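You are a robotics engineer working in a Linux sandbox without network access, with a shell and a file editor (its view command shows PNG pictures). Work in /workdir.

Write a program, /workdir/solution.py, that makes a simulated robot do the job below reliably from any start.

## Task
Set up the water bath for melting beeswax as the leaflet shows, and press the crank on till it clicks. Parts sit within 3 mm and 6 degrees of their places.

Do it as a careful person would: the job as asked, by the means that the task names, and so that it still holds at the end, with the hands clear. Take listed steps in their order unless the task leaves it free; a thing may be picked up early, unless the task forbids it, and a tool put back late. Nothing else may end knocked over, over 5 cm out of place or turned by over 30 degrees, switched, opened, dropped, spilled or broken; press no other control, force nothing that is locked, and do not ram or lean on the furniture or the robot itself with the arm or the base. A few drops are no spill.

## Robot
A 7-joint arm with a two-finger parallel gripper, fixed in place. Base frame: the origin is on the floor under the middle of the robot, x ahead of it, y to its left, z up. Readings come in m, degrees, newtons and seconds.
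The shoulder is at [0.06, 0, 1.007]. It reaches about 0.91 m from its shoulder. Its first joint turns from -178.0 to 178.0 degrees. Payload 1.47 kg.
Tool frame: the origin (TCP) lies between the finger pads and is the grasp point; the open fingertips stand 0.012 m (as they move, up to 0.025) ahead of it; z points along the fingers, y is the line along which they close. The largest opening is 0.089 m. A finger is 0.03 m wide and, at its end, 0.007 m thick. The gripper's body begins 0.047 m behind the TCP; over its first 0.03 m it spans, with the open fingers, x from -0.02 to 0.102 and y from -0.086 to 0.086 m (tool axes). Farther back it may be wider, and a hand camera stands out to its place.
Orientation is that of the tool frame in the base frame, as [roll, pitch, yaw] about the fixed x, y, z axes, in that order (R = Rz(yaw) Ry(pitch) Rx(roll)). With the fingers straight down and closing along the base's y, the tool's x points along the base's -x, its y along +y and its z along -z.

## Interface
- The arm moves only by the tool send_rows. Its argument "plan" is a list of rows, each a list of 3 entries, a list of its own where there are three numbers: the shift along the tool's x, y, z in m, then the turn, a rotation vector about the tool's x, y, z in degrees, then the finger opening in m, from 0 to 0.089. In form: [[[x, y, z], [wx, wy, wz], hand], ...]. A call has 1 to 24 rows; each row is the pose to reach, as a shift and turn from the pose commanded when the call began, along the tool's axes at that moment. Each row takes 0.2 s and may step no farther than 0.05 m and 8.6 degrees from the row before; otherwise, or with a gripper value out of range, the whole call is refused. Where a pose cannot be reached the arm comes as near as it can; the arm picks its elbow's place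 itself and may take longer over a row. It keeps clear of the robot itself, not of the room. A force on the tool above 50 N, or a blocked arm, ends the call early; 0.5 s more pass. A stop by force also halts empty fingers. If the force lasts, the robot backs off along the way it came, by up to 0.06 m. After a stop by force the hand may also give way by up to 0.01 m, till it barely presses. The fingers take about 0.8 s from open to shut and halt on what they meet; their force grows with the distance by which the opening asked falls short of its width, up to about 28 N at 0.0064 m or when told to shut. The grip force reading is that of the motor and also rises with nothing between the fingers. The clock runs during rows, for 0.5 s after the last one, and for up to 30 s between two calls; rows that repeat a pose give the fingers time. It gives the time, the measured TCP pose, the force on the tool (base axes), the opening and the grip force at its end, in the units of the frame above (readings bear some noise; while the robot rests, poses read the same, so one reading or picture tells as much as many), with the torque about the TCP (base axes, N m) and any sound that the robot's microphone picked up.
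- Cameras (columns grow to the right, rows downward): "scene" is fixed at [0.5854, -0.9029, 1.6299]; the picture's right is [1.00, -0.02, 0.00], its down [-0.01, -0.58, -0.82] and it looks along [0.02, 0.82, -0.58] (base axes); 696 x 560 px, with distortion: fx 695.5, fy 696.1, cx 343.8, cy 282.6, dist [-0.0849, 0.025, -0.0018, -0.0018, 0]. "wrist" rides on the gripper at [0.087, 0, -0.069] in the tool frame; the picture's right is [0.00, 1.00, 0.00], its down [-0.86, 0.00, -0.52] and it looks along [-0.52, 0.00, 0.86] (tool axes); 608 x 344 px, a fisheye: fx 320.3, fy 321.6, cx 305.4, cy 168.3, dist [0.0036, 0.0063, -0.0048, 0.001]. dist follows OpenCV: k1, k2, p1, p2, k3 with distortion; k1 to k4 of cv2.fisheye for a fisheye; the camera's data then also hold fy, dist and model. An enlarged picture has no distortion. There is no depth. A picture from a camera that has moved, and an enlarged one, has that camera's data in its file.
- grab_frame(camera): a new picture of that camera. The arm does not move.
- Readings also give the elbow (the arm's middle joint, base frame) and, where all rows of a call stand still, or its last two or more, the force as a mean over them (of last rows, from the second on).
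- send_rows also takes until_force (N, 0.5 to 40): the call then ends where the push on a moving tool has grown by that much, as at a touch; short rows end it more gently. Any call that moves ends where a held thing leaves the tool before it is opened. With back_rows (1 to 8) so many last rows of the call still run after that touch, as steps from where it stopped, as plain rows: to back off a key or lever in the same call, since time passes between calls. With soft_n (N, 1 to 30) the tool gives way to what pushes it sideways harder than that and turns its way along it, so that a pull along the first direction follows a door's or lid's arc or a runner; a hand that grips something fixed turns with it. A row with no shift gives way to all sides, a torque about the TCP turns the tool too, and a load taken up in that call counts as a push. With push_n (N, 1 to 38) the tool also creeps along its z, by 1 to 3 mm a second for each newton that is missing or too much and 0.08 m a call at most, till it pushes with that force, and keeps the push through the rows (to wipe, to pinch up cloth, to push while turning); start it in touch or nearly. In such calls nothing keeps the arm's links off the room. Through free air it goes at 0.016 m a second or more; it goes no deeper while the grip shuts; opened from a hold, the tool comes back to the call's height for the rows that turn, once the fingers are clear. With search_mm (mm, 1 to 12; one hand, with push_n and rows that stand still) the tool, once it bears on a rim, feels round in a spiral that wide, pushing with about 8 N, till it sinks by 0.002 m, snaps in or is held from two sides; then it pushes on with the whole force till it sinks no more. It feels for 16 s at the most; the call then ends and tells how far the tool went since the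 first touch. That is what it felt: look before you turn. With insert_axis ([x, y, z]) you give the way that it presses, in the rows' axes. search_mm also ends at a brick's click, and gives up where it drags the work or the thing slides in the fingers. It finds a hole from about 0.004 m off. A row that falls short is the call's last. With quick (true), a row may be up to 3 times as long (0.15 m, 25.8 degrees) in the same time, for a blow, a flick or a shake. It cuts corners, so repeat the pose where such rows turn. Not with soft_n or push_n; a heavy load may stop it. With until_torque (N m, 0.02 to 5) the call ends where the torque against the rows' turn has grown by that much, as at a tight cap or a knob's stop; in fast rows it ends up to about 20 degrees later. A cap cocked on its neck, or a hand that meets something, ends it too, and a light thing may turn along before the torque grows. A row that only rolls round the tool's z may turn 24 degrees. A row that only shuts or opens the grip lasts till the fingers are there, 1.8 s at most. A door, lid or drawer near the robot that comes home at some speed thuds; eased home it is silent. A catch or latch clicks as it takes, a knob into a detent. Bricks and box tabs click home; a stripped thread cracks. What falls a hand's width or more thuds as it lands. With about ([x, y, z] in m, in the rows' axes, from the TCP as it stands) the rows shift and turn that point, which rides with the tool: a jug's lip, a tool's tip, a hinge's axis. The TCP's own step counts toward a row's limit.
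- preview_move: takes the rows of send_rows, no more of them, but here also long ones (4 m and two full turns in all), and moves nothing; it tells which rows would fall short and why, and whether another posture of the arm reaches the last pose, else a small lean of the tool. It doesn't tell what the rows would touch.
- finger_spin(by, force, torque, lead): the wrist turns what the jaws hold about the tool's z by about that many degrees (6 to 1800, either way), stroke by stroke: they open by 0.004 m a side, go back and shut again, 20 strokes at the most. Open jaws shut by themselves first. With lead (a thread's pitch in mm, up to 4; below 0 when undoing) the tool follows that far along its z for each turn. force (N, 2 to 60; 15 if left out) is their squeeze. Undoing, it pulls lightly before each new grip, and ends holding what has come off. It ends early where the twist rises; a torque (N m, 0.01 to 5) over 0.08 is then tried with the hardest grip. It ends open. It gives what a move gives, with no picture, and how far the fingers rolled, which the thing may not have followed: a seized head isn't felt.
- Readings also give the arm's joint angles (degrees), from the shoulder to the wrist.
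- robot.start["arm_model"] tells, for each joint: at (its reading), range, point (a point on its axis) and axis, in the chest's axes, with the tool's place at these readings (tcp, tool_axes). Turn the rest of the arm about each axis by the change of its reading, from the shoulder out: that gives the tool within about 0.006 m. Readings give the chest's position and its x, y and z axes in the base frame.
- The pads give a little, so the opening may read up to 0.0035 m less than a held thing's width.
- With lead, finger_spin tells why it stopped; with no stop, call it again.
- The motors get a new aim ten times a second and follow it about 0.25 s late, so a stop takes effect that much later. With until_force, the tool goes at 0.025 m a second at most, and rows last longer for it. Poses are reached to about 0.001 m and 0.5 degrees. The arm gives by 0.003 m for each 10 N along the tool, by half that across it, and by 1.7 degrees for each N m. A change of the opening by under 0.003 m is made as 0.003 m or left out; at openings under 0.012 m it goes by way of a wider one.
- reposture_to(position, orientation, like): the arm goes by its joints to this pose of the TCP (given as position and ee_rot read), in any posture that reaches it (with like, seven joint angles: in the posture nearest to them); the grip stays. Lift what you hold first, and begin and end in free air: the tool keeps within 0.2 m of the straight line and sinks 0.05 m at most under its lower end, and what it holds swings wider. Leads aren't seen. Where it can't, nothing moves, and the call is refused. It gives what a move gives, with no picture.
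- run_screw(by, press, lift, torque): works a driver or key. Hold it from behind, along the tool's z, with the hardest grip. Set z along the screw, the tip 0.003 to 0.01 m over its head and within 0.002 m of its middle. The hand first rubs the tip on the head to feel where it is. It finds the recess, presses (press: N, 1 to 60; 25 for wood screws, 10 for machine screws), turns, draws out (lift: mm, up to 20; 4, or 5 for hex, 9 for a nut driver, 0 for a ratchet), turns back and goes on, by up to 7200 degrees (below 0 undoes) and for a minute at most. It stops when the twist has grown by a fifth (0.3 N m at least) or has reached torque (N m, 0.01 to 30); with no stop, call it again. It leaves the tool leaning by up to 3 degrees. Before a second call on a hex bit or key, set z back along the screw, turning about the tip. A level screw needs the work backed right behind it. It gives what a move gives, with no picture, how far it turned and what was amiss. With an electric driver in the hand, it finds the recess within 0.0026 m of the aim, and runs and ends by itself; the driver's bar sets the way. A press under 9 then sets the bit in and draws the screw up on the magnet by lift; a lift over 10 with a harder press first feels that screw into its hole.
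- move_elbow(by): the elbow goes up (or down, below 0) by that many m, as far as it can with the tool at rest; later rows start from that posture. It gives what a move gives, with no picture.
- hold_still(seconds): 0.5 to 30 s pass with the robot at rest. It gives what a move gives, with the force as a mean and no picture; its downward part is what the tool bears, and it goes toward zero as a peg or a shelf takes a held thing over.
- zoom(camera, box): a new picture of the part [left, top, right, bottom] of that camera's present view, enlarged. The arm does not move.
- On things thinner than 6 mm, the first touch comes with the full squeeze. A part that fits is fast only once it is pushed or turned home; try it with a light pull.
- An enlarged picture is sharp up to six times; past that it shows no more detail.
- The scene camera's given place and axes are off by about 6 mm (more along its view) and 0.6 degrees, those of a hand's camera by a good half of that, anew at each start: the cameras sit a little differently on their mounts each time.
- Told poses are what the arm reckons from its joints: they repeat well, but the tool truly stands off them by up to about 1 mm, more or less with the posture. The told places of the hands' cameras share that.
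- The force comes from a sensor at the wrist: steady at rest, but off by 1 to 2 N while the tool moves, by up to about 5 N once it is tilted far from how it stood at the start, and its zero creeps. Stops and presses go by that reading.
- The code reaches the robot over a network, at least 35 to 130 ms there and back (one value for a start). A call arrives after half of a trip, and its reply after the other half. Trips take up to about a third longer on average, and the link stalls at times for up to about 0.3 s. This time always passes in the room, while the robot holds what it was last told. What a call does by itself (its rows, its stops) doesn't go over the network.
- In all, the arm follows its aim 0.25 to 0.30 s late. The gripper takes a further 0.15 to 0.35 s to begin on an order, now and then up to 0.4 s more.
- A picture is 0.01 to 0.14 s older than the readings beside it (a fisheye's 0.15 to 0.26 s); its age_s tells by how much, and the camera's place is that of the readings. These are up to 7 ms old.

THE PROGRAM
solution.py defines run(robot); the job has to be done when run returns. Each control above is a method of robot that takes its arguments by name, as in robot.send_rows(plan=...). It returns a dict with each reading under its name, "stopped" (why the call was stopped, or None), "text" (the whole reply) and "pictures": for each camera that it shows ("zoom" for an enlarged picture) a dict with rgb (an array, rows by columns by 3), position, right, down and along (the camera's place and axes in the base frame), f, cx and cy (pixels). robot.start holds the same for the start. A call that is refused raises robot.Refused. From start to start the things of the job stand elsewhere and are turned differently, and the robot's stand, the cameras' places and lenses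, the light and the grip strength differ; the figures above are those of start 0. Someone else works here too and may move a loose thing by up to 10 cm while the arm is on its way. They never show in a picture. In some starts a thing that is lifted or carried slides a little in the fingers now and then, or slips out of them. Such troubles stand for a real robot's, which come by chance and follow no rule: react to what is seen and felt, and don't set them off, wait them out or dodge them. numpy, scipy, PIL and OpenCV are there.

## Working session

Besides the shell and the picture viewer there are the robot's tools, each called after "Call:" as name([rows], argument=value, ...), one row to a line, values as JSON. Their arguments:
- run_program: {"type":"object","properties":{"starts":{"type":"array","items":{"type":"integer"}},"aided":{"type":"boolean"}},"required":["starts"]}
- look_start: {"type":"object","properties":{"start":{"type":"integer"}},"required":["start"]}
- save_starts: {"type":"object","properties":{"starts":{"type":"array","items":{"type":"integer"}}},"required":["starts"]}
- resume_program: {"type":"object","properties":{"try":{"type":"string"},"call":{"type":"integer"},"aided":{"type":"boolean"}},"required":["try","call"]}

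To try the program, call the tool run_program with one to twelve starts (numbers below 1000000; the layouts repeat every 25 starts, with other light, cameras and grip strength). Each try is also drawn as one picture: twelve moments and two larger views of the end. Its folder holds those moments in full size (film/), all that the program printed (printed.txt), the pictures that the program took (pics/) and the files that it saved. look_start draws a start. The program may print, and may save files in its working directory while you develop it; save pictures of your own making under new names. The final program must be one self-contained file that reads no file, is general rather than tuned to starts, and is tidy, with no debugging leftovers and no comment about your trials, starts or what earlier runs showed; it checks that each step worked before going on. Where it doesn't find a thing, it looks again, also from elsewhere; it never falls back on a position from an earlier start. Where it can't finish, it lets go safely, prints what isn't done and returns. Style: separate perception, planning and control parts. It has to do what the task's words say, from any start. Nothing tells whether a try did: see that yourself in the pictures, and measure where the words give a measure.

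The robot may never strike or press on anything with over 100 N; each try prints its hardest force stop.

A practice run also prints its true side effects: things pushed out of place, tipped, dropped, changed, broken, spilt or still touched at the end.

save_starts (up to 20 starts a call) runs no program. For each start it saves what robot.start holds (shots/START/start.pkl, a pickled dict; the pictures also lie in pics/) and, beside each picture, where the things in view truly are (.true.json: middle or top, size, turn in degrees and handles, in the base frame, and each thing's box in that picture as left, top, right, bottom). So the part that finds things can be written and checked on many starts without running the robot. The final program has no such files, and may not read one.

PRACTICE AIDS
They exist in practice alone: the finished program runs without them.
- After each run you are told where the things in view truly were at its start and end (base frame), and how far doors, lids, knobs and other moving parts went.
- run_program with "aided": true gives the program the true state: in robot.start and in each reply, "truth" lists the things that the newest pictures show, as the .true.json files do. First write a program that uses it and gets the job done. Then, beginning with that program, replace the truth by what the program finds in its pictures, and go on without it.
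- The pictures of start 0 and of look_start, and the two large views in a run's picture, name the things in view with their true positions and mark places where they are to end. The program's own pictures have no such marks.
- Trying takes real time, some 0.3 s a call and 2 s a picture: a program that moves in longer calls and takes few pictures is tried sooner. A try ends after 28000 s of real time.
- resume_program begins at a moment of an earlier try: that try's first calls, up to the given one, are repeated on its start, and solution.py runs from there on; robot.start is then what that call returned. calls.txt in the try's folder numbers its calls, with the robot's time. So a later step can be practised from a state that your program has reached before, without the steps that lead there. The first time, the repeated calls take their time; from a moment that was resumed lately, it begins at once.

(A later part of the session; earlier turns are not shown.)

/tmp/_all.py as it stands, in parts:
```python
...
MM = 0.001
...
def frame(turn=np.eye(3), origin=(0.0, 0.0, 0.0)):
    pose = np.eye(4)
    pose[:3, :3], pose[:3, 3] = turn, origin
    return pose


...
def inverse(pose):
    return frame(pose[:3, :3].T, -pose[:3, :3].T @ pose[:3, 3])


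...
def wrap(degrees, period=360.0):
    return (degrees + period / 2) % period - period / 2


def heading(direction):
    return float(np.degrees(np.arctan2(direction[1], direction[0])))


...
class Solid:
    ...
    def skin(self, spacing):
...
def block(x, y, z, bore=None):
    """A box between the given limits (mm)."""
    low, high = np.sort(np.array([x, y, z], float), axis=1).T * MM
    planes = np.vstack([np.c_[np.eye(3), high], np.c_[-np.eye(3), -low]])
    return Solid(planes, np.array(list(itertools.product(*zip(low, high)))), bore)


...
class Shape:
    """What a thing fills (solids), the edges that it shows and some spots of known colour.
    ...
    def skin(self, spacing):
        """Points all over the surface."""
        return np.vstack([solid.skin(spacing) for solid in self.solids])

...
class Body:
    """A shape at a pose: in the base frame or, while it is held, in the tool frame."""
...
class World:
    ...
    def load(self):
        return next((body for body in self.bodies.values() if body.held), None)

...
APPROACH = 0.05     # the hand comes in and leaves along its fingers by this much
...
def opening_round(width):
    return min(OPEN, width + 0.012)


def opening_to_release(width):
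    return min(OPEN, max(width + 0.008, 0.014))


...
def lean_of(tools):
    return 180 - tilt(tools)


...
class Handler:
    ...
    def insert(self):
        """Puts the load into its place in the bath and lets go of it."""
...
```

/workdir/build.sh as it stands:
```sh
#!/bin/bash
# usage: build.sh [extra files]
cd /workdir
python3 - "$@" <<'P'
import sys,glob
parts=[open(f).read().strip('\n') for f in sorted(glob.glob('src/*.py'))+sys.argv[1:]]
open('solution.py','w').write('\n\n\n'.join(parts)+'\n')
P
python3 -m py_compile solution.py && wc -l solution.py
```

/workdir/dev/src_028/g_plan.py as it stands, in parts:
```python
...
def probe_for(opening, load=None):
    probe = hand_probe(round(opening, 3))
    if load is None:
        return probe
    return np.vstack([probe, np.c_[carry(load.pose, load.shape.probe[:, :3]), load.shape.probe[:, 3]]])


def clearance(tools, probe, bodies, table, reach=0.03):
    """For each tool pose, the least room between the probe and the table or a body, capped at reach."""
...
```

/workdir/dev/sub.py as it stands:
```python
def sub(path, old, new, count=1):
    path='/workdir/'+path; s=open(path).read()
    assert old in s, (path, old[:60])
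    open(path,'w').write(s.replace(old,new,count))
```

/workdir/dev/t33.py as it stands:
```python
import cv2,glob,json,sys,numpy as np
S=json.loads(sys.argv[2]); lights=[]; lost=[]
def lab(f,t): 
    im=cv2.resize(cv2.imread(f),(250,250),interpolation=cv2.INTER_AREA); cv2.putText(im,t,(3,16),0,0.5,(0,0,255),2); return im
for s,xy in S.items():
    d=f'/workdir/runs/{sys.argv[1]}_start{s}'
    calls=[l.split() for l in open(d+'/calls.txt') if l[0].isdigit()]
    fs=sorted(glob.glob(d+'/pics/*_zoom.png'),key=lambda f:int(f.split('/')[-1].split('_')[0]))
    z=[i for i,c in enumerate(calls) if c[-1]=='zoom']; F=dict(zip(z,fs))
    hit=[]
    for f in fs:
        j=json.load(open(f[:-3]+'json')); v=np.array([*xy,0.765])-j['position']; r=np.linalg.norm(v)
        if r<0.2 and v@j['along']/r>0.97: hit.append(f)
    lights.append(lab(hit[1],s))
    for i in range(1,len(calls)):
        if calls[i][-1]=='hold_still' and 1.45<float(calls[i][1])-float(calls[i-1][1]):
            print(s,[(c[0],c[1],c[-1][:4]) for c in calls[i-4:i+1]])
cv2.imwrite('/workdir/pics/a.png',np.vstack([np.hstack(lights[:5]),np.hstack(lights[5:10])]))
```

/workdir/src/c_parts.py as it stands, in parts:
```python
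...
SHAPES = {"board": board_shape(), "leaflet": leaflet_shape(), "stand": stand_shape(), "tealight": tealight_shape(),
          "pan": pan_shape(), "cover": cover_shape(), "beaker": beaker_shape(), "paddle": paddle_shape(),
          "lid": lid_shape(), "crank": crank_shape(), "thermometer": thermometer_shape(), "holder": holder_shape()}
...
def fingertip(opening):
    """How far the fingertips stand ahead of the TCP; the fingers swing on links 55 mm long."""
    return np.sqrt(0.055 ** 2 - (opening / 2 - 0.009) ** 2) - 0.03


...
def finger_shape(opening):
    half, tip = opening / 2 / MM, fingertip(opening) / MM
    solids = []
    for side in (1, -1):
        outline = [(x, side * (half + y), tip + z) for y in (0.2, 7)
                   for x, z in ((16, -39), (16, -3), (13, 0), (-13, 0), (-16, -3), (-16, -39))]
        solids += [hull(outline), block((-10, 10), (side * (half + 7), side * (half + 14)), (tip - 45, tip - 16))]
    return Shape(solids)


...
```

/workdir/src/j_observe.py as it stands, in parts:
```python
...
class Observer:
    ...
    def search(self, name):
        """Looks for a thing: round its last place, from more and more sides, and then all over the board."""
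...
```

```bash
cd /workdir && cat > dev/t34.py <<'E'
import re,glob,sys,ast,collections,numpy as np
rows=collections.defaultdict(list)
for f in sorted(sum([glob.glob(f'runs/{r}_start*/log.txt') for r in sys.argv[1:]],[])):
    L=open(f).read().split('\n')
    for i,l in enumerate(L):
        if l.startswith('lowered to') and ' send ' in L[i+1] and ' n2 ' in L[i+1] and 'until' not in L[i+1]:
            F=ast.literal_eval(re.search(r'F (\[.*?\])',L[i+1])[1])
            nxt=next(x for x in L[i+2:] if ' send ' in x)
            F2=ast.literal_eval(re.search(r'F (\[.*?\])',nxt)[1])
            F0=ast.literal_eval(re.search(r'F (\[.*?\])',L[i-1])[1]) if 'F [' in L[i-1] else [0,0,0]
            t=next((x for x in L[i+2:i+12] if ' track ' in x),None)
            if not t: continue
            name=t.split()[2]; d=ast.literal_eval(re.search(r' d(\[.*?\])',t)[1])
            rows[name].append((np.hypot(F[0]-F2[0],F[1]-F2[1]),np.hypot(F0[0]-F2[0],F0[1]-F2[1]),np.hypot(*d[:2]),f.split('/')[1]))
for n,r in rows.items():
    a=np.array([x[:3] for x in r]); print(n,len(r),'open force p50/p90/max',np.percentile(a[:,0],[50,90,100]).round(1),'land force',np.percentile(a[:,1],[50,90,100]).round(1),'shift',np.percentile(a[:,2],[50,90,100]).round(1))
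    print('    ',[(x[3],round(x[0],1),round(x[2],1)) for x in r if x[0]>1.0 or x[2]>1.5])
E
python3 dev/t34.py 024 025 026 027 028 031; grep -h "seems moved \(cover\|pan\|stand\)" runs/02[4-8]_start*/log.txt | wc -l
```

```text
tealight 50 open force p50/p90/max [0.2 0.5 0.7] land force [0.3 0.6 0.9] shift [0.4 0.9 1.3]
     []
pan 50 open force p50/p90/max [0.2 0.6 0.7] land force [0.3 0.6 0.8] shift [0.5 1.  2.2]
     [('028_start191', np.float64(0.2), np.float64(2.2)), ('028_start194', np.float64(0.3), np.float64(1.6))]
cover 59 open force p50/p90/max [0.2 0.5 0.7] land force [0.4 0.8 0.9] shift [0.4 0.8 1.8]
     [('025_start106', np.float64(0.2), np.float64(1.8))]
beaker 48 open force p50/p90/max [0.2 1.7 2.3] land force [0.3 0.6 0.7] shift [0.7 1.3 2. ]
     [('025_start113', np.float64(0.2), np.float64(1.7)), ('025_start118', np.float64(1.9), np.float64(1.2)), ('025_start123', np.float64(2.2), np.float64(0.9)), ('026_start133', np.float64(1.6), np.float64(1.0)), ('026_start134', np.float64(1.8), np.float64(1.8)), ('026_start142', np.float64(2.3), np.float64(0.3)), ('031_start423', np.float64(2.1), np.float64(2.0))]
paddle 48 open force p50/p90/max [0.2 0.5 0.7] land force [0.3 0.5 0.8] shift [0.4 1.2 1.5]
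     []
lid 48 open force p50/p90/max [0.3 0.5 0.9] land force [0.3 0.6 0.9] shift [0.4 0.7 1.8]
     [('026_start134', np.float64(0.2), np.float64(1.8))]
crank 19 open force p50/p90/max [0.2 0.4 0.6] land force [0.4 0.6 0.7] shift [0.3 0.5 0.7]
     []
thermometer 66 open force p50/p90/max [0.2 0.4 1. ] land force [0.2 0.5 2.9] shift [1.  2.6 5.5]
     [('024_start66', np.float64(0.2), np.float64(2.0)), ('024_start66', np.float64(1.0), np.float64(0.5)), ('024_start71', np.float64(0.2), np.float64(1.7)), ('025_start106', np.float64(0.0), np.float64(3.6)), ('025_start114', np.float64(0.1), np.float64(5.5)), ('025_start117', np.float64(0.2), np.float64(1.7)), ('025_start123', np.float64(0.4), np.float64(1.7)), ('026_start127', np.float64(0.3), np.float64(2.5)), ('026_start129', np.float64(0.1), np.float64(3.2)), ('026_start149', np.float64(0.2), np.float64(2.3)), ('027_start141', np.float64(0.3), np.float64(2.6)), ('027_start146', np.float64(0.0), np.float64(3.8)), ('027_start146', np.float64(0.1), np.float64(1.7)), ('028_start176', np.float64(0.4), np.float64(1.6)), ('028_start178', np.float64(0.5), np.float64(5.3)), ('028_start181', np.float64(0.1), np.float64(4.6)), ('028_start187', np.float64(0.1), np.float64(2.4)), ('028_start191', np.float64(0.7), np.float64(2.3)), ('028_start199', np.float64(0.3), np.float64(2.3))]
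2
```

```bash
cd /workdir && cat > dev/t35.py <<'E'
import re,glob,sys,ast,pickle,numpy as np
sys.path.insert(0,'dev'); from final_029 import *
out=[]
for f in sorted(sum([glob.glob(f'runs/{r}_start*/log.txt') for r in sys.argv[1:]],[])):
    L=open(f).read().split('\n')
    try: rec=pickle.load(open(f[:-7]+'rec.pkl','rb'))['rec']
    except Exception as e: continue
    for i,l in enumerate(L):
        if l.startswith('lowered to') and ' n2 ' in L[i+1] and 'until' not in L[i+1]:
            t=next((x for x in L[i+2:i+12] if ' track ' in x),None)
            if not t or t.split()[2]!='beaker': continue
            F=ast.literal_eval(re.search(r'F (\[.*?\])',L[i+1])[1]); F2=ast.literal_eval(re.search(r'F (\[.*?\])',next(x for x in L[i+2:] if ' send ' in x))[1])
            r=rec[int(t[1:t.index(']')])]; cover=r['before']['bodies']['cover'][0]
            tool=r['views'][0]['tool']@frame(origin=APPROACH*Z); loc=inverse(cover)@tool
            c=Body('cover',SHAPES['cover'],cover)
            room=clearance(tool[None],probe_for(0.062),[c],-np.inf)[0]
            out.append((abs(wrap(2*heading(loc[:3,1]))/2),np.hypot(F[0]-F2[0],F[1]-F2[1]),room*1000,loc[2,3]*1000,lean_of(tool),f.split('/')[1]))
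for o in sorted(out): print('%5.0f deg  F %.1f room %.1f z %.0f lean %.0f %s'%o)
E
python3 dev/t35.py 024 025 026 027 028 031; sed -n 1,186p src/g_plan.py | grep -n "def hand_probe" -A22; grep -n "def probe_for" -A12 src/*.py
```

```text
    0 deg  F 2.3 room 5.2 z 44 lean 8 026_start142
    0 deg  F 2.2 room 4.9 z 43 lean 1 025_start123
    0 deg  F 1.8 room 4.6 z 42 lean 8 026_start134
    0 deg  F 1.6 room 5.3 z 42 lean 8 026_start133
    0 deg  F 2.1 room 4.1 z 43 lean 0 031_start423
    0 deg  F 1.9 room 4.9 z 43 lean 0 025_start118
   45 deg  F 0.4 room 10.5 z 43 lean 0 027_start138
   45 deg  F 0.1 room 9.4 z 45 lean 8 028_start181
   45 deg  F 0.1 room 11.2 z 43 lean 0 026_start132
   45 deg  F 0.2 room 8.1 z 40 lean 0 026_start139
   45 deg  F 0.4 room 7.3 z 39 lean 0 024_start66
   45 deg  F 0.1 room 10.5 z 43 lean 7 025_start117
   45 deg  F 0.1 room 7.8 z 40 lean 1 025_start124
   45 deg  F 0.1 room 6.7 z 40 lean 7 025_start115
   45 deg  F 0.3 room 7.5 z 39 lean 1 028_start191
   45 deg  F 0.3 room 8.1 z 40 lean 0 026_start130
   45 deg  F 0.4 room 5.9 z 39 lean 7 028_start190
   45 deg  F 0.3 room 6.1 z 39 lean 8 026_start126
   45 deg  F 0.3 room 6.1 z 39 lean 8 027_start136
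   45 deg  F 0.1 room 8.2 z 40 lean 1 027_start141
   45 deg  F 0.1 room 10.2 z 43 lean 8 025_start120
   45 deg  F 0.2 room 8.2 z 40 lean 0 026_start149
   45 deg  F 0.3 room 10.9 z 43 lean 0 028_start188
   45 deg  F 0.1 room 6.5 z 39 lean 7 025_start119
   45 deg  F 0.2 room 8.4 z 40 lean 0 026_start129
   45 deg  F 0.4 room 5.6 z 39 lean 8 028_start194
   45 deg  F 0.2 room 7.7 z 39 lean 0 024_start41
   45 deg  F 0.2 room 10.0 z 44 lean 0 025_start113
   45 deg  F 0.3 room 11.3 z 43 lean 0 028_start199
   45 deg  F 0.2 room 6.8 z 40 lean 7 025_start106
   45 deg  F 0.8 room 6.0 z 39 lean 7 028_start176
   46 deg  F 0.1 room 7.8 z 39 lean 0 026_start125
   60 deg  F 0.1 room 10.9 z 42 lean 0 028_start178
   60 deg  F 0.4 room 7.9 z 40 lean 0 027_start153
   60 deg  F 0.2 room 7.4 z 39 lean 0 025_start114
   60 deg  F 0.2 room 11.5 z 43 lean 0 026_start128
   60 deg  F 0.1 room 6.8 z 40 lean 8 026_start127
   60 deg  F 0.1 room 6.1 z 39 lean 8 025_start122
   60 deg  F 0.2 room 6.6 z 41 lean 22 027_start155
   75 deg  F 0.4 room 10.4 z 43 lean 7 027_start135
   75 deg  F 0.1 room 5.3 z 39 lean 8 028_start187
   76 deg  F 0.2 room 6.6 z 39 lean 7 027_start137
   90 deg  F 0.1 room 5.5 z 39 lean 75 024_start71
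   90 deg  F 0.4 room 5.2 z 39 lean 76 025_start121
   90 deg  F 0.1 room 5.7 z 40 lean 76 028_start196
   90 deg  F 0.6 room 7.1 z 42 lean 22 027_start157
   90 deg  F 0.3 room 7.3 z 41 lean 75 027_start146
   90 deg  F 0.4 room 7.2 z 39 lean 70 024_start46
73:def hand_probe(opening, spacing=0.004):
74-    """Points on the hand's skin, each with the extra room that it should keep."""
75-    fingers = finger_shape(opening).skin(spacing)
76-    rest = np.vstack([palm_shape(opening).skin(2.5 * spacing), CAMERA_SHAPE.skin(2.5 * spacing)])
77-    return np.vstack([np.c_[fingers, np.zeros(len(fingers))], np.c_[rest, np.full(len(rest), 0.004)]])
78-
79-
80-def probe_for(opening, load=None):
81-    probe = hand_probe(round(opening, 3))
82-    if load is None:
83-        return probe
84-    return np.vstack([probe, np.c_[carry(load.pose, load.shape.probe[:, :3]), load.shape.probe[:, 3]]])
85-
86-
87-def clearance(tools, probe, bodies, table, reach=0.03):
88-    """For each tool pose, the least room between the probe and the table or a body, capped at reach."""
89-    points = carry(tools.astype(np.float32), probe[:, :3].astype(np.float32)).reshape(-1, 3)
90-    room, (x, y, z) = points[:, 2] - table, np.ascontiguousarray(points.T)
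91-    for body in bodies:
92-        corners = carry(body.pose, body.shape.corners)
93-        low, high = corners.min(0) - reach, corners.max(0) + reach
94-        near = np.flatnonzero((z < high[2]) & (x > low[0]) & (x < high[0]) & (y > low[1]) & (y < high[1]))
95-        if len(near):
src/g_plan.py:80:def probe_for(opening, load=None):
src/g_plan.py-81-    probe = hand_probe(round(opening, 3))
src/g_plan.py-82-    if load is None:
src/g_plan.py-83-        return probe
src/g_plan.py-84-    return np.vstack([probe, np.c_[carry(load.pose, load.shape.probe[:, :3]), load.shape.probe[:, 3]]])
src/g_plan.py-85-
src/g_plan.py-86-
src/g_plan.py-87-def clearance(tools, probe, bodies, table, reach=0.03):
src/g_plan.py-88-    """For each tool pose, the least room between the probe and the table or a body, capped at reach."""
src/g_plan.py-89-    points = carry(tools.astype(np.float32), probe[:, :3].astype(np.float32)).reshape(-1, 3)
src/g_plan.py-90-    room, (x, y, z) = points[:, 2] - table, np.ascontiguousarray(points.T)
src/g_plan.py-91-    for body in bodies:
src/g_plan.py-92-        corners = carry(body.pose, body.shape.corners)
```

```bash
cd /workdir && cat > dev/t36.py <<'E'
import glob,sys,pickle,numpy as np
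sys.path.insert(0,'dev'); import final_029 as S; from final_029 import *
def probe(opening,low):
    half, tip = opening / 2 / MM, fingertip(opening) / MM
    p=Shape([block((-10, 10), (side * (half + 7), side * (half + 14)), (tip - 45, tip - low)) for side in (1,-1)]).skin(0.003)
    return np.vstack([probe_for(opening),np.c_[p,np.zeros(len(p))]])
n=0
for f in sorted(sum([glob.glob(f'runs/{r}_start*/rec.pkl') for r in sys.argv[1:]],[])):
    try: rec=pickle.load(open(f,'rb'))['rec']
    except Exception: continue
    for r in rec:
        if r['kind']!='plan' or not r['plan']: continue
        pose,hold,grip,rise,goal,cost=r['plan']; name=r['name'] if isinstance(r['name'],str) else 'crank'; w=hold[5]*MM; n+=1
        B=[Body(k,SHAPES[k],p) for k,(p,h) in r['before']['bodies'].items() if not h]
        for what,tool,op,bodies in (('pick',pose@grip,opening_round(w),B),('place',goal@grip,opening_to_release(w),[b for b in B if b.name!=name])):
            a,b=[clearance(tool[None],probe(op,low),bodies,r['before']['table'])[0]*1000 for low in (16,6)]
            if b<5 and b<a-0.7: print(f.split('/')[1],r['name'] if isinstance(r['name'],str) else 'turn',what,'%.1f -> %.1f'%(a,b),'lean %.0f'%lean_of(tool))
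print(n,'plans')
E
python3 dev/t36.py 024 025 026 027 028 031
```

```text
025_start117 beaker place 4.6 -> -2.0 lean 8
025_start118 beaker place 5.0 -> -1.4 lean 0
025_start123 beaker place 5.3 -> -1.3 lean 0
026_start133 beaker place 5.2 -> -1.5 lean 8
026_start134 beaker place 4.9 -> -1.6 lean 8
026_start142 beaker place 5.8 -> -0.9 lean 8
031_start423 beaker place 4.6 -> -1.8 lean 0
499 plans
```

```bash
cd /workdir && cp -r src dev/src_029 && python3 - <<'E'
exec(open('dev/sub.py').read())
sub('src/c_parts.py',"(tip - 45, tip - 16))]","(tip - 45, tip - 6))]")
E
diff -r src dev/src_029; ./build.sh dev/logger.py
```

```text
diff -r src/c_parts.py dev/src_029/c_parts.py
172c172
<         solids += [hull(outline), block((-10, 10), (side * (half + 7), side * (half + 14)), (tip - 45, tip - 6))]
---
>         solids += [hull(outline), block((-10, 10), (side * (half + 7), side * (half + 14)), (tip - 45, tip - 16))]
2753 solution.py
```

Call:
run_program(starts=[423,134,142], aided=true)

```text
start 423: the program ran to its end; ended at 469 s after 325 calls; force stops 0; side effects: none; picture: runs/032_start423/film.png
truly, at the start (base frame, m): warmer stand middle [0.57, 0.262, 0.778], turned 114.0 degrees; unlit tea light middle [0.439, 0.21, 0.758], turned -46.0 degrees; oblong water pan middle [0.457, 0.407, 0.778], turned 44.0 degrees; red pan cover middle [0.821, 0.089, 0.766], turned 40.0 degrees; melting beaker middle [0.276, 0.332, 0.793], turned 57.0 degrees; stirring paddle middle [0.382, 0.306, 0.806], turned 10.0 degrees; beaker lid middle [0.467, 0.129, 0.758], turned 96.0 degrees; dial thermometer middle [0.694, -0.027, 0.768], turned 64.0 degrees; stirring crank middle [0.316, 0.256, 0.755], turned -157.0 degrees; beige prep board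 middle [0.563, 0.232, 0.745], turned -46.0 degrees
truly, at the end (base frame, m): warmer stand middle [0.57, 0.262, 0.778], turned 114.0 degrees; oblong water pan middle [0.571, 0.263, 0.824], turned 115.0 degrees; red pan cover middle [0.571, 0.263, 0.861], turned -65.0 degrees; melting beaker middle [0.572, 0.263, 0.847], turned 65.0 degrees; stirring paddle middle [0.571, 0.262, 0.865], turned 24.0 degrees; beaker lid middle [0.571, 0.263, 0.891], turned 113.0 degrees; dial thermometer middle [0.596, 0.212, 0.856], turned -146.0 degrees; stirring crank middle [0.578, 0.246, 0.924], turned -66.0 degrees; beige prep board middle [0.563, 0.232, 0.745], turned -46.0 degrees; thermometer holder middle [0.668, -0.028, 0.778], turned -46.0 degrees; water bath leaflet middle [0.786, 0.418, 0.873], turned -45.0 degrees

start 134: the program ran to its end; ended at 451 s after 333 calls; force stops 0; side effects: none; picture: runs/032_start134/film.png
truly, at the start (base frame, m): warmer stand middle [0.679, 0.257, 0.778], turned -46.0 degrees; unlit tea light middle [0.519, 0.2, 0.758], turned -46.0 degrees; oblong water pan middle [0.514, 0.403, 0.778], turned -99.0 degrees; red pan cover middle [0.834, 0.136, 0.766], turned 126.0 degrees; melting beaker middle [0.398, 0.327, 0.793], turned -46.0 degrees; stirring paddle middle [0.46, 0.262, 0.806], turned -46.0 degrees; beaker lid middle [0.561, 0.106, 0.758], turned 107.0 degrees; dial thermometer middle [0.683, -0.017, 0.768], turned -2.0 degrees; stirring crank middle [0.684, 0.087, 0.76], turned 35.0 degrees; beige prep board middle [0.643, 0.223, 0.745], turned -46.0 degrees
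truly, at the end (base frame, m): warmer stand middle [0.679, 0.257, 0.778], turned -46.0 degrees; oblong water pan middle [0.679, 0.258, 0.824], turned -46.0 degrees; red pan cover middle [0.679, 0.258, 0.861], turned 134.0 degrees; melting beaker middle [0.679, 0.257, 0.847], turned -98.0 degrees; stirring paddle middle [0.679, 0.257, 0.865], turned 43.0 degrees; beaker lid middle [0.68, 0.257, 0.891], turned 128.0 degrees; dial thermometer middle [0.64, 0.299, 0.856], turned 33.0 degrees; stirring crank middle [0.667, 0.27, 0.924], turned 134.0 degrees; beige prep board middle [0.643, 0.223, 0.745], turned -46.0 degrees; thermometer holder middle [0.747, -0.038, 0.778], turned -46.0 degrees; water bath leaflet middle [0.856, 0.418, 0.873], turned -45.0 degrees

start 142: the program ran to its end; ended at 450 s after 319 calls; force stops 0; side effects: none; picture: runs/032_start142/film.png
truly, at the start (base frame, m): warmer stand middle [0.718, 0.163, 0.778], turned 93.0 degrees; unlit tea light middle [0.528, 0.117, 0.758], turned -45.0 degrees; oblong water pan middle [0.542, 0.315, 0.778], turned 45.0 degrees; red pan cover middle [0.861, 0.015, 0.766], turned -171.0 degrees; melting beaker middle [0.42, 0.33, 0.793], turned 48.0 degrees; stirring paddle middle [0.418, 0.237, 0.806], turned 134.0 degrees; beaker lid middle [0.558, 0.002, 0.757], turned 32.0 degrees; dial thermometer middle [0.731, -0.093, 0.768], turned -46.0 degrees; stirring crank middle [0.511, 0.044, 0.754], turned 46.0 degrees
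truly, at the end (base frame, m): warmer stand middle [0.718, 0.163, 0.778], turned 93.0 degrees; oblong water pan middle [0.719, 0.163, 0.824], turned 94.0 degrees; red pan cover middle [0.718, 0.162, 0.861], turned -87.0 degrees; melting beaker middle [0.719, 0.163, 0.847], turned 61.0 degrees; stirring paddle middle [0.718, 0.163, 0.865], turned -177.0 degrees; beaker lid middle [0.718, 0.163, 0.891], turned 157.0 degrees; dial thermometer middle [0.722, 0.106, 0.856], turned -159.0 degrees; stirring crank middle [0.719, 0.145, 0.924], turned -86.0 degrees; beige prep board middle [0.651, 0.142, 0.745], turned -45.0 degrees; thermometer holder middle [0.761, -0.116, 0.778], turned -45.0 degrees; water bath leaflet middle [0.856, 0.347, 0.873], turned -45.0 degrees
```

```bash
cd /workdir && python3 dev/t35.py 032; dev/sm 032; grep -h "^TRUE" runs/032_start*/log.txt; ./build.sh && md5sum solution.py && cp solution.py dev/final_033.py && diff solution.py dev/final_029.py
```

```text
   45 deg  F 0.1 room 7.5 z 39 lean 1 032_start423
   45 deg  F 0.1 room 6.3 z 39 lean 7 032_start142
   45 deg  F 0.1 room 5.2 z 38 lean 8 032_start134
## 032_start134 real 811 cpu 88 calls 333 peakMB 334
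[18] seems moved thermometer
## 032_start142 real 800 cpu 83 calls 319 peakMB 311
## 032_start423 real 824 cpu 83 calls 325 peakMB 312
TRUE offsets {'tealight': [0.0, 0.0, -13.0], 'pan': [0.0, 1.0, 46.0], 'cover': [0.0, 1.0, 83.0], 'beaker': [0.0, 0.0, 69.0], 'paddle': [0.0, 0.0, 87.0], 'lid': [1.0, 0.0, 113.0], 'crank': [-12.0, 13.0, 146.0], 'thermometer': [-39.0, 42.0, 78.0]}
TRUE offsets {'tealight': [1.0, 0.0, -13.0], 'pan': [1.0, 0.0, 46.0], 'cover': [0.0, -1.0, 83.0], 'beaker': [1.0, 0.0, 69.0], 'paddle': [0.0, 0.0, 87.0], 'lid': [0.0, 0.0, 113.0], 'crank': [1.0, -18.0, 146.0], 'thermometer': [4.0, -57.0, 78.0]}
TRUE offsets {'tealight': [1.0, 1.0, -13.0], 'pan': [1.0, 1.0, 46.0], 'cover': [1.0, 1.0, 83.0], 'beaker': [2.0, 1.0, 69.0], 'paddle': [1.0, 0.0, 87.0], 'lid': [1.0, 1.0, 113.0], 'crank': [8.0, -16.0, 146.0], 'thermometer': [26.0, -50.0, 78.0]}
2660 solution.py
fbcefd6ff507440edc3afeabaa224691  solution.py
527c527
<         solids += [hull(outline), block((-10, 10), (side * (half + 7), side * (half + 14)), (tip - 45, tip - 6))]
---
>         solids += [hull(outline), block((-10, 10), (side * (half + 7), side * (half + 14)), (tip - 45, tip - 16))]
```

Call:
run_program(starts=[501,503,506,508,509,512,513,518,519,523])

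```text
start 501: the program ran to its end; ended at 486 s after 352 calls; force stops 0; side effects: none; picture: runs/033_start501/film.png
truly, at the start (base frame, m): warmer stand middle [0.722, 0.213, 0.778], turned -45.0 degrees; unlit tea light middle [0.563, 0.153, 0.758], turned -45.0 degrees; oblong water pan middle [0.566, 0.335, 0.778], turned 59.0 degrees; red pan cover middle [0.872, 0.042, 0.766], turned 23.0 degrees; melting beaker middle [0.386, 0.33, 0.793], turned 159.0 degrees; stirring paddle middle [0.485, 0.221, 0.806], turned -63.0 degrees; beaker lid middle [0.623, 0.093, 0.758], turned -45.0 degrees; dial thermometer middle [0.857, -0.128, 0.756], turned -79.0 degrees; stirring crank middle [0.644, -0.012, 0.754], turned 84.0 degrees; thermometer holder middle [0.796, -0.081, 0.778], turned -45.0 degrees; beige prep board middle [0.687, 0.177, 0.745], turned -45.0 degrees
truly, at the end (base frame, m): warmer stand middle [0.722, 0.213, 0.778], turned -45.0 degrees; oblong water pan middle [0.722, 0.212, 0.824], turned -45.0 degrees; red pan cover middle [0.722, 0.212, 0.861], turned -45.0 degrees; melting beaker middle [0.721, 0.212, 0.847], turned 108.0 degrees; stirring paddle middle [0.722, 0.214, 0.865], turned -136.0 degrees; beaker lid middle [0.721, 0.213, 0.891], turned -44.0 degrees; dial thermometer middle [0.762, 0.171, 0.856], turned 7.0 degrees; stirring crank middle [0.735, 0.201, 0.924], turned -45.0 degrees; beige prep board middle [0.687, 0.177, 0.745], turned -45.0 degrees; thermometer holder middle [0.796, -0.081, 0.778], turned -45.0 degrees; water bath leaflet middle [0.892, 0.382, 0.873], turned -45.0 degrees

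start 503: the program ran to its end; ended at 583 s after 391 calls; force stops 0; side effects: none; picture: runs/033_start503/film.png
truly, at the start (base frame, m): warmer stand middle [0.663, 0.062, 0.778], turned -139.0 degrees; unlit tea light middle [0.482, 0.128, 0.758], turned -27.0 degrees; oblong water pan middle [0.553, 0.266, 0.778], turned 40.0 degrees; red pan cover middle [0.848, -0.011, 0.766], turned -43.0 degrees; melting beaker middle [0.327, 0.282, 0.793], turned -38.0 degrees; stirring paddle middle [0.43, 0.174, 0.806], turned -56.0 degrees; beaker lid middle [0.523, -0.037, 0.756], turned -37.0 degrees; dial thermometer middle [0.681, -0.157, 0.768], turned -124.0 degrees; stirring crank middle [0.588, -0.092, 0.754], turned 94.0 degrees; thermometer holder middle [0.725, -0.151, 0.778], turned -45.0 degrees; beige prep board middle [0.616, 0.107, 0.745], turned -45.0 degrees
truly, at the end (base frame, m): warmer stand middle [0.663, 0.062, 0.778], turned -139.0 degrees; oblong water pan middle [0.663, 0.061, 0.824], turned 41.0 degrees; red pan cover middle [0.664, 0.061, 0.861], turned -139.0 degrees; melting beaker middle [0.663, 0.062, 0.847], turned -76.0 degrees; stirring paddle middle [0.664, 0.062, 0.865], turned 41.0 degrees; beaker lid middle [0.663, 0.062, 0.891], turned 84.0 degrees; dial thermometer middle [0.621, 0.024, 0.856], turned 137.0 degrees; stirring crank middle [0.65, 0.05, 0.924], turned -139.0 degrees; beige prep board middle [0.616, 0.107, 0.745], turned -45.0 degrees; thermometer holder middle [0.726, -0.151, 0.778], turned -45.0 degrees

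start 506: the program ran to its end; ended at 590 s after 380 calls; force stops 0; side effects: none; picture: runs/033_start506/film.png
truly, at the start (base frame, m): warmer stand middle [0.721, 0.143, 0.778], turned -50.0 degrees; unlit tea light middle [0.536, 0.171, 0.758], turned 81.0 degrees; oblong water pan middle [0.584, 0.351, 0.778], turned 44.0 degrees; red pan cover middle [0.911, 0.036, 0.766], turned 145.0 degrees; melting beaker middle [0.491, 0.406, 0.793], turned 22.0 degrees; stirring paddle middle [0.704, 0.321, 0.806], turned 137.0 degrees; beaker lid middle [0.607, 0.046, 0.758], turned 18.0 degrees; dial thermometer middle [0.833, -0.102, 0.768], turned 10.0 degrees; stirring crank middle [0.698, 0.013, 0.765], turned -46.0 degrees
truly, at the end (base frame, m): warmer stand middle [0.721, 0.143, 0.778], turned -50.0 degrees; oblong water pan middle [0.721, 0.143, 0.824], turned -50.0 degrees; red pan cover middle [0.721, 0.144, 0.861], turned 130.0 degrees; melting beaker middle [0.721, 0.144, 0.847], turned -25.0 degrees; stirring paddle middle [0.721, 0.144, 0.865], turned 39.0 degrees; beaker lid middle [0.721, 0.144, 0.891], turned 87.0 degrees; dial thermometer middle [0.685, 0.188, 0.856], turned 13.0 degrees; stirring crank middle [0.71, 0.158, 0.924], turned 129.0 degrees; beige prep board middle [0.689, 0.175, 0.745], turned -46.0 degrees; thermometer holder middle [0.792, -0.086, 0.778], turned -46.0 degrees

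start 508: the program ran to its end; ended at 446 s after 318 calls; force stops 0; side effects: none; picture: runs/033_start508/film.png
truly, at the start (base frame, m): warmer stand middle [0.643, -0.376, 0.778], turned -113.0 degrees; unlit tea light middle [0.493, -0.281, 0.758], turned 1.0 degrees; oblong water pan middle [0.637, -0.2, 0.778], turned -4.0 degrees; red pan cover middle [0.634, -0.606, 0.766], turned -30.0 degrees; melting beaker middle [0.436, -0.125, 0.793], turned -72.0 degrees; stirring paddle middle [0.462, -0.221, 0.806], turned 77.0 degrees; beaker lid middle [0.392, -0.311, 0.755], turned -136.0 degrees; dial thermometer middle [0.489, -0.576, 0.768], turned -143.0 degrees; stirring crank middle [0.388, -0.47, 0.754], turned 92.0 degrees; beige prep board middle [0.561, -0.41, 0.745], turned -90.0 degrees; thermometer holder middle [0.456, -0.67, 0.778], turned -90.0 degrees
truly, at the end (base frame, m): warmer stand middle [0.643, -0.376, 0.778], turned -113.0 degrees; oblong water pan middle [0.643, -0.376, 0.824], turned -113.0 degrees; red pan cover middle [0.643, -0.376, 0.861], turned -113.0 degrees; melting beaker middle [0.643, -0.375, 0.847], turned -176.0 degrees; stirring paddle middle [0.644, -0.375, 0.865], turned -24.0 degrees; beaker lid middle [0.644, -0.375, 0.891], turned 77.0 degrees; dial thermometer middle [0.62, -0.428, 0.856], turned 157.0 degrees; stirring crank middle [0.637, -0.392, 0.924], turned -114.0 degrees; beige prep board middle [0.561, -0.41, 0.745], turned -90.0 degrees; water bath leaflet middle [0.851, -0.41, 0.873], turned -90.0 degrees; thermometer holder middle [0.456, -0.67, 0.778], turned -90.0 degrees

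start 509: the program ran to its end; ended at 452 s after 339 calls; force stops 0; side effects: none; picture: runs/033_start509/film.png
truly, at the start (base frame, m): warmer stand middle [0.679, 0.257, 0.778], turned -46.0 degrees; unlit tea light middle [0.519, 0.2, 0.758], turned -46.0 degrees; oblong water pan middle [0.514, 0.403, 0.778], turned -99.0 degrees; red pan cover middle [0.834, 0.136, 0.766], turned 126.0 degrees; melting beaker middle [0.398, 0.327, 0.793], turned -46.0 degrees; stirring paddle middle [0.46, 0.262, 0.806], turned -46.0 degrees; beaker lid middle [0.561, 0.106, 0.758], turned 107.0 degrees; dial thermometer middle [0.683, -0.017, 0.768], turned -2.0 degrees; stirring crank middle [0.684, 0.087, 0.76], turned 35.0 degrees; beige prep board middle [0.643, 0.223, 0.745], turned -46.0 degrees
truly, at the end (base frame, m): warmer stand middle [0.679, 0.257, 0.778], turned -46.0 degrees; oblong water pan middle [0.679, 0.257, 0.824], turned -46.0 degrees; red pan cover middle [0.679, 0.258, 0.861], turned 134.0 degrees; melting beaker middle [0.68, 0.257, 0.847], turned -85.0 degrees; stirring paddle middle [0.68, 0.256, 0.865], turned 44.0 degrees; beaker lid middle [0.68, 0.257, 0.891], turned 169.0 degrees; dial thermometer middle [0.64, 0.299, 0.856], turned 33.0 degrees; stirring crank middle [0.668, 0.27, 0.924], turned 134.0 degrees; beige prep board middle [0.643, 0.223, 0.745], turned -46.0 degrees; thermometer holder middle [0.747, -0.038, 0.778], turned -46.0 degrees; water bath leaflet middle [0.856, 0.418, 0.873], turned -45.0 degrees

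start 512: the program ran to its end; ended at 563 s after 379 calls; force stops 0; side effects: none; picture: runs/033_start512/film.png
truly, at the start (base frame, m): warmer stand middle [0.672, 0.288, 0.778], turned -140.0 degrees; unlit tea light middle [0.528, 0.188, 0.758], turned -45.0 degrees; oblong water pan middle [0.579, 0.394, 0.778], turned -144.0 degrees; red pan cover middle [0.824, 0.103, 0.766], turned 45.0 degrees; melting beaker middle [0.374, 0.368, 0.793], turned 172.0 degrees; stirring paddle middle [0.495, 0.252, 0.806], turned -157.0 degrees; beaker lid middle [0.692, 0.108, 0.758], turned -34.0 degrees; dial thermometer middle [0.845, 0.002, 0.768], turned 145.0 degrees; stirring crank middle [0.641, 0.012, 0.761], turned -177.0 degrees; beige prep board middle [0.651, 0.213, 0.745], turned -45.0 degrees; thermometer holder middle [0.761, -0.045, 0.778], turned -45.0 degrees
truly, at the end (base frame, m): warmer stand middle [0.672, 0.288, 0.778], turned -140.0 degrees; oblong water pan middle [0.672, 0.288, 0.824], turned -140.0 degrees; red pan cover middle [0.672, 0.288, 0.861], turned -140.0 degrees; melting beaker middle [0.672, 0.288, 0.847], turned 147.0 degrees; stirring paddle middle [0.673, 0.288, 0.865], turned -50.0 degrees; beaker lid middle [0.673, 0.288, 0.891], turned -1.0 degrees; dial thermometer middle [0.629, 0.251, 0.856], turned 177.0 degrees; stirring crank middle [0.659, 0.276, 0.924], turned -140.0 degrees; beige prep board middle [0.651, 0.213, 0.745], turned -45.0 degrees; water bath leaflet middle [0.856, 0.418, 0.873], turned -45.0 degrees; thermometer holder middle [0.761, -0.045, 0.778], turned -45.0 degrees

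start 513: the program ran to its end; ended at 571 s after 374 calls; force stops 0; side effects: none; picture: runs/033_start513/film.png
truly, at the start (base frame, m): warmer stand middle [0.631, 0.247, 0.778], turned -109.0 degrees; unlit tea light middle [0.492, 0.153, 0.758], turned -45.0 degrees; oblong water pan middle [0.522, 0.382, 0.778], turned 37.0 degrees; red pan cover middle [0.849, 0.017, 0.766], turned 30.0 degrees; melting beaker middle [0.324, 0.322, 0.793], turned 52.0 degrees; stirring paddle middle [0.445, 0.202, 0.806], turned 116.0 degrees; beaker lid middle [0.552, 0.093, 0.758], turned -45.0 degrees; dial thermometer middle [0.7, -0.017, 0.768], turned -108.0 degrees; stirring crank middle [0.69, 0.112, 0.76], turned -157.0 degrees; beige prep board middle [0.616, 0.177, 0.745], turned -45.0 degrees; thermometer holder middle [0.725, -0.081, 0.778], turned -45.0 degrees
truly, at the end (base frame, m): warmer stand middle [0.631, 0.247, 0.778], turned -109.0 degrees; oblong water pan middle [0.631, 0.247, 0.824], turned 71.0 degrees; red pan cover middle [0.63, 0.247, 0.861], turned -109.0 degrees; melting beaker middle [0.63, 0.246, 0.847], turned 30.0 degrees; stirring paddle middle [0.632, 0.247, 0.865], turned -108.0 degrees; beaker lid middle [0.631, 0.247, 0.891], turned -53.0 degrees; dial thermometer middle [0.612, 0.193, 0.856], turned -146.0 degrees; stirring crank middle [0.626, 0.229, 0.924], turned -109.0 degrees; beige prep board middle [0.616, 0.177, 0.745], turned -45.0 degrees; water bath leaflet middle [0.821, 0.382, 0.873], turned -45.0 degrees; thermometer holder middle [0.726, -0.081, 0.778], turned -45.0 degrees

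start 518: the program ran to its end; ended at 510 s after 359 calls; force stops 0; side effects: none; picture: runs/033_start518/film.png
truly, at the start (base frame, m): warmer stand middle [0.646, 0.189, 0.778], turned -65.0 degrees; unlit tea light middle [0.457, 0.117, 0.758], turned -45.0 degrees; oblong water pan middle [0.513, 0.298, 0.778], turned -139.0 degrees; red pan cover middle [0.785, 0.054, 0.766], turned 24.0 degrees; melting beaker middle [0.282, 0.281, 0.793], turned 97.0 degrees; stirring paddle middle [0.426, 0.186, 0.806], turned 150.0 degrees; beaker lid middle [0.465, 0.021, 0.756], turned 43.0 degrees; dial thermometer middle [0.736, -0.12, 0.772], turned -96.0 degrees; stirring crank middle [0.586, -0.015, 0.76], turned 38.0 degrees; thermometer holder middle [0.69, -0.116, 0.778], turned -45.0 degrees
truly, at the end (base frame, m): warmer stand middle [0.646, 0.189, 0.778], turned -65.0 degrees; oblong water pan middle [0.644, 0.189, 0.824], turned 115.0 degrees; red pan cover middle [0.644, 0.19, 0.861], turned 115.0 degrees; melting beaker middle [0.645, 0.19, 0.847], turned 27.0 degrees; stirring paddle middle [0.645, 0.19, 0.865], turned -65.0 degrees; beaker lid middle [0.645, 0.19, 0.891], turned -156.0 degrees; dial thermometer middle [0.619, 0.242, 0.856], turned 83.0 degrees; stirring crank middle [0.637, 0.207, 0.924], turned 115.0 degrees; beige prep board middle [0.581, 0.142, 0.745], turned -45.0 degrees; water bath leaflet middle [0.786, 0.347, 0.873], turned -45.0 degrees; thermometer holder middle [0.69, -0.116, 0.778], turned -45.0 degrees

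start 519: the program ran to its end; ended at 565 s after 367 calls; force stops 0; side effects: none; picture: runs/033_start519/film.png
truly, at the start (base frame, m): warmer stand middle [0.689, -0.323, 0.778], turned 112.0 degrees; unlit tea light middle [0.506, -0.29, 0.758], turned -90.0 degrees; oblong water pan middle [0.656, -0.16, 0.778], turned 0.0 degrees; red pan cover middle [0.613, -0.645, 0.766], turned -91.0 degrees; melting beaker middle [0.642, -0.058, 0.793], turned -177.0 degrees; stirring paddle middle [0.493, -0.19, 0.806], turned 145.0 degrees; beaker lid middle [0.446, -0.497, 0.757], turned -88.0 degrees; dial thermometer middle [0.484, -0.603, 0.768], turned 144.0 degrees; stirring crank middle [0.588, -0.453, 0.76], turned -164.0 degrees; beige prep board middle [0.611, -0.36, 0.745], turned -90.0 degrees
truly, at the end (base frame, m): warmer stand middle [0.689, -0.323, 0.778], turned 112.0 degrees; oblong water pan middle [0.689, -0.323, 0.824], turned -68.0 degrees; red pan cover middle [0.689, -0.322, 0.861], turned 111.0 degrees; melting beaker middle [0.688, -0.323, 0.847], turned 170.0 degrees; stirring paddle middle [0.689, -0.324, 0.865], turned -158.0 degrees; beaker lid middle [0.689, -0.323, 0.891], turned 52.0 degrees; dial thermometer middle [0.668, -0.269, 0.856], turned -1.0 degrees; stirring crank middle [0.682, -0.307, 0.924], turned 112.0 degrees; beige prep board middle [0.611, -0.36, 0.745], turned -90.0 degrees; water bath leaflet middle [0.901, -0.36, 0.873], turned -90.0 degrees; thermometer holder middle [0.506, -0.62, 0.778], turned -90.0 degrees

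start 523: the program ran to its end; ended at 448 s after 331 calls; force stops 0; side effects: none; picture: runs/033_start523/film.png
truly, at the start (base frame, m): warmer stand middle [0.57, 0.262, 0.778], turned 114.0 degrees; unlit tea light middle [0.439, 0.21, 0.758], turned -46.0 degrees; oblong water pan middle [0.457, 0.407, 0.778], turned 44.0 degrees; red pan cover middle [0.821, 0.089, 0.766], turned 40.0 degrees; melting beaker middle [0.276, 0.332, 0.793], turned 57.0 degrees; stirring paddle middle [0.382, 0.306, 0.806], turned 10.0 degrees; beaker lid middle [0.467, 0.129, 0.758], turned 96.0 degrees; dial thermometer middle [0.694, -0.027, 0.768], turned 64.0 degrees; stirring crank middle [0.316, 0.256, 0.755], turned -157.0 degrees; thermometer holder middle [0.668, -0.028, 0.778], turned -46.0 degrees; beige prep board middle [0.563, 0.232, 0.745], turned -46.0 degrees
truly, at the end (base frame, m): warmer stand middle [0.57, 0.262, 0.778], turned 114.0 degrees; oblong water pan middle [0.57, 0.263, 0.824], turned 115.0 degrees; red pan cover middle [0.57, 0.263, 0.861], turned -66.0 degrees; melting beaker middle [0.57, 0.262, 0.847], turned 73.0 degrees; stirring paddle middle [0.57, 0.263, 0.865], turned 24.0 degrees; beaker lid middle [0.57, 0.263, 0.891], turned 107.0 degrees; dial thermometer middle [0.594, 0.211, 0.856], turned -145.0 degrees; stirring crank middle [0.578, 0.246, 0.924], turned -66.0 degrees; beige prep board middle [0.563, 0.232, 0.745], turned -46.0 degrees; thermometer holder middle [0.668, -0.028, 0.778], turned -46.0 degrees; water bath leaflet middle [0.786, 0.418, 0.873], turned -45.0 degrees
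```

```bash
cd /workdir && python3 - <<'E'
import numpy as np
# stand, pan, cover, beaker, paddle, lid, thermometer, crank: x y turn
D={501:[(722,213,-45),(722,212,-45),(722,212,-45),(721,212,0),(722,214,-136),(721,213,0),(762,171,0),(735,201,-45)],
503:[(663,62,-139),(663,61,41),(664,61,-139),(663,62,0),(664,62,41),(663,62,0),(621,24,0),(650,50,-139)],
506:[(721,143,-50),(721,143,-50),(721,144,130),(721,144,0),(721,144,39),(721,144,0),(685,188,0),(710,158,129)],
508:[(643,-376,-113),(643,-376,-113),(643,-376,-113),(643,-375,0),(644,-375,-24),(644,-375,0),(620,-428,0),(637,-392,-114)],
509:[(679,257,-46),(679,257,-46),(679,258,134),(680,257,0),(680,256,44),(680,257,0),(640,299,0),(668,270,134)],
512:[(672,288,-140),(672,288,-140),(672,288,-140),(672,288,0),(673,288,-50),(673,288,0),(629,251,0),(659,276,-140)],
513:[(631,247,-109),(631,247,71),(630,247,-109),(630,246,0),(632,247,-108),(631,247,0),(612,193,0),(626,229,-109)],
518:[(646,189,-65),(644,189,115),(644,190,115),(645,190,0),(645,190,-65),(645,190,0),(619,242,0),(637,207,115)],
519:[(689,-323,112),(689,-323,-68),(689,-322,111),(688,-323,0),(689,-324,-158),(689,-323,0),(668,-269,0),(682,-307,112)],
523:[(570,262,114),(570,263,115),(570,263,-66),(570,262,0),(570,263,24),(570,263,0),(594,211,0),(578,246,-66)]}
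w=lambda a,p:abs((a+p/2)%p-p/2)
for s,d in D.items():
    d=np.array(d,float); st=d[0]; a=np.radians(st[2]+(180 if w(d[2,2]-st[2],360)>90 else 0)); u=np.array([np.cos(a),np.sin(a)])
    off=[np.linalg.norm(p[:2]-st[:2]-r*u) for p,r in zip(d[1:],(0,0,0,0,0,57,18))]
    print(s,np.round(off,1),'max %.1f mm'%max(off),'turn',max(w(d[1,2]-st[2],180),w(d[2,2]-st[2],180),w(d[4,2]-st[2],90),w(d[7,2]-d[2,2],360)))
E
python3 dev/t33.py 033 '{"501":[0.722,0.213],"503":[0.663,0.062],"506":[0.721,0.143],"508":[0.643,-0.376],"509":[0.679,0.257],"512":[0.672,0.288],"513":[0.631,0.247],"518":[0.646,0.189],"519":[0.689,-0.323],"523":[0.57,0.262]}'; for d in runs/033_start*; do echo $d printed: $(cat $d/printed.txt | wc -c) $(md5sum < $d/solution.py); done; md5sum solution.py
```

```text
501 [1.  1.  1.4 1.  1.  1.7 0.8] max 1.7 mm turn 1.0
503 [1.  1.4 0.  1.  0.  1.2 0.6] max 1.4 mm turn 0.0
506 [0.  1.  1.  1.  1.  1.5 1.3] max 1.5 mm turn 1.0
508 [0.  0.  1.  1.4 1.4 0.9 1.2] max 1.4 mm turn 1.0
509 [0.  1.  1.  1.4 1.  1.2 1.5] max 1.5 mm turn 0.0
512 [0.  0.  0.  1.  1.  0.8 0.9] max 1.0 mm turn 0.0
513 [0.  1.  1.4 1.  0.  0.5 1.3] max 1.4 mm turn 1.0
518 [2.  2.2 1.4 1.4 1.4 3.2 2.2] max 3.2 mm turn 0.0
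519 [0.  1.  1.  1.  0.  1.2 0.7] max 1.2 mm turn 1.0
523 [1.  1.  0.  1.  1.  1.3 0.8] max 1.3 mm turn 1.0
501 [('50', '89.7', 'send'), ('51', '90.8', 'hold'), ('52', '90.9', 'zoom'), ('53', '91.0', 'zoom'), ('54', '93.3', 'hold')]
503 [('120', '198.9', 'hold'), ('121', '199.0', 'zoom'), ('122', '199.1', 'zoom'), ('123', '201.1', 'send'), ('124', '203.1', 'hold')]
506 [('68', '109.9', 'zoom'), ('69', '110.2', 'zoom'), ('70', '110.3', 'zoom'), ('71', '110.4', 'zoom'), ('72', '113.0', 'hold')]
509 [('65', '105.8', 'zoom'), ('66', '106.1', 'zoom'), ('67', '106.1', 'zoom'), ('68', '106.2', 'zoom'), ('69', '109.1', 'hold')]
512 [('69', '110.6', 'zoom'), ('70', '110.8', 'zoom'), ('71', '110.9', 'zoom'), ('72', '111.0', 'zoom'), ('73', '113.7', 'hold')]
runs/033_start501 printed: 0 fbcefd6ff507440edc3afeabaa224691 -
runs/033_start503 printed: 0 fbcefd6ff507440edc3afeabaa224691 -
runs/033_start506 printed: 0 fbcefd6ff507440edc3afeabaa224691 -
runs/033_start508 printed: 0 fbcefd6ff507440edc3afeabaa224691 -
runs/033_start509 printed: 0 fbcefd6ff507440edc3afeabaa224691 -
runs/033_start512 printed: 0 fbcefd6ff507440edc3afeabaa224691 -
runs/033_start513 printed: 0 fbcefd6ff507440edc3afeabaa224691 -
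runs/033_start518 printed: 0 fbcefd6ff507440edc3afeabaa224691 -
runs/033_start519 printed: 0 fbcefd6ff507440edc3afeabaa224691 -
runs/033_start523 printed: 0 fbcefd6ff507440edc3afeabaa224691 -
fbcefd6ff507440edc3afeabaa224691  solution.py
```

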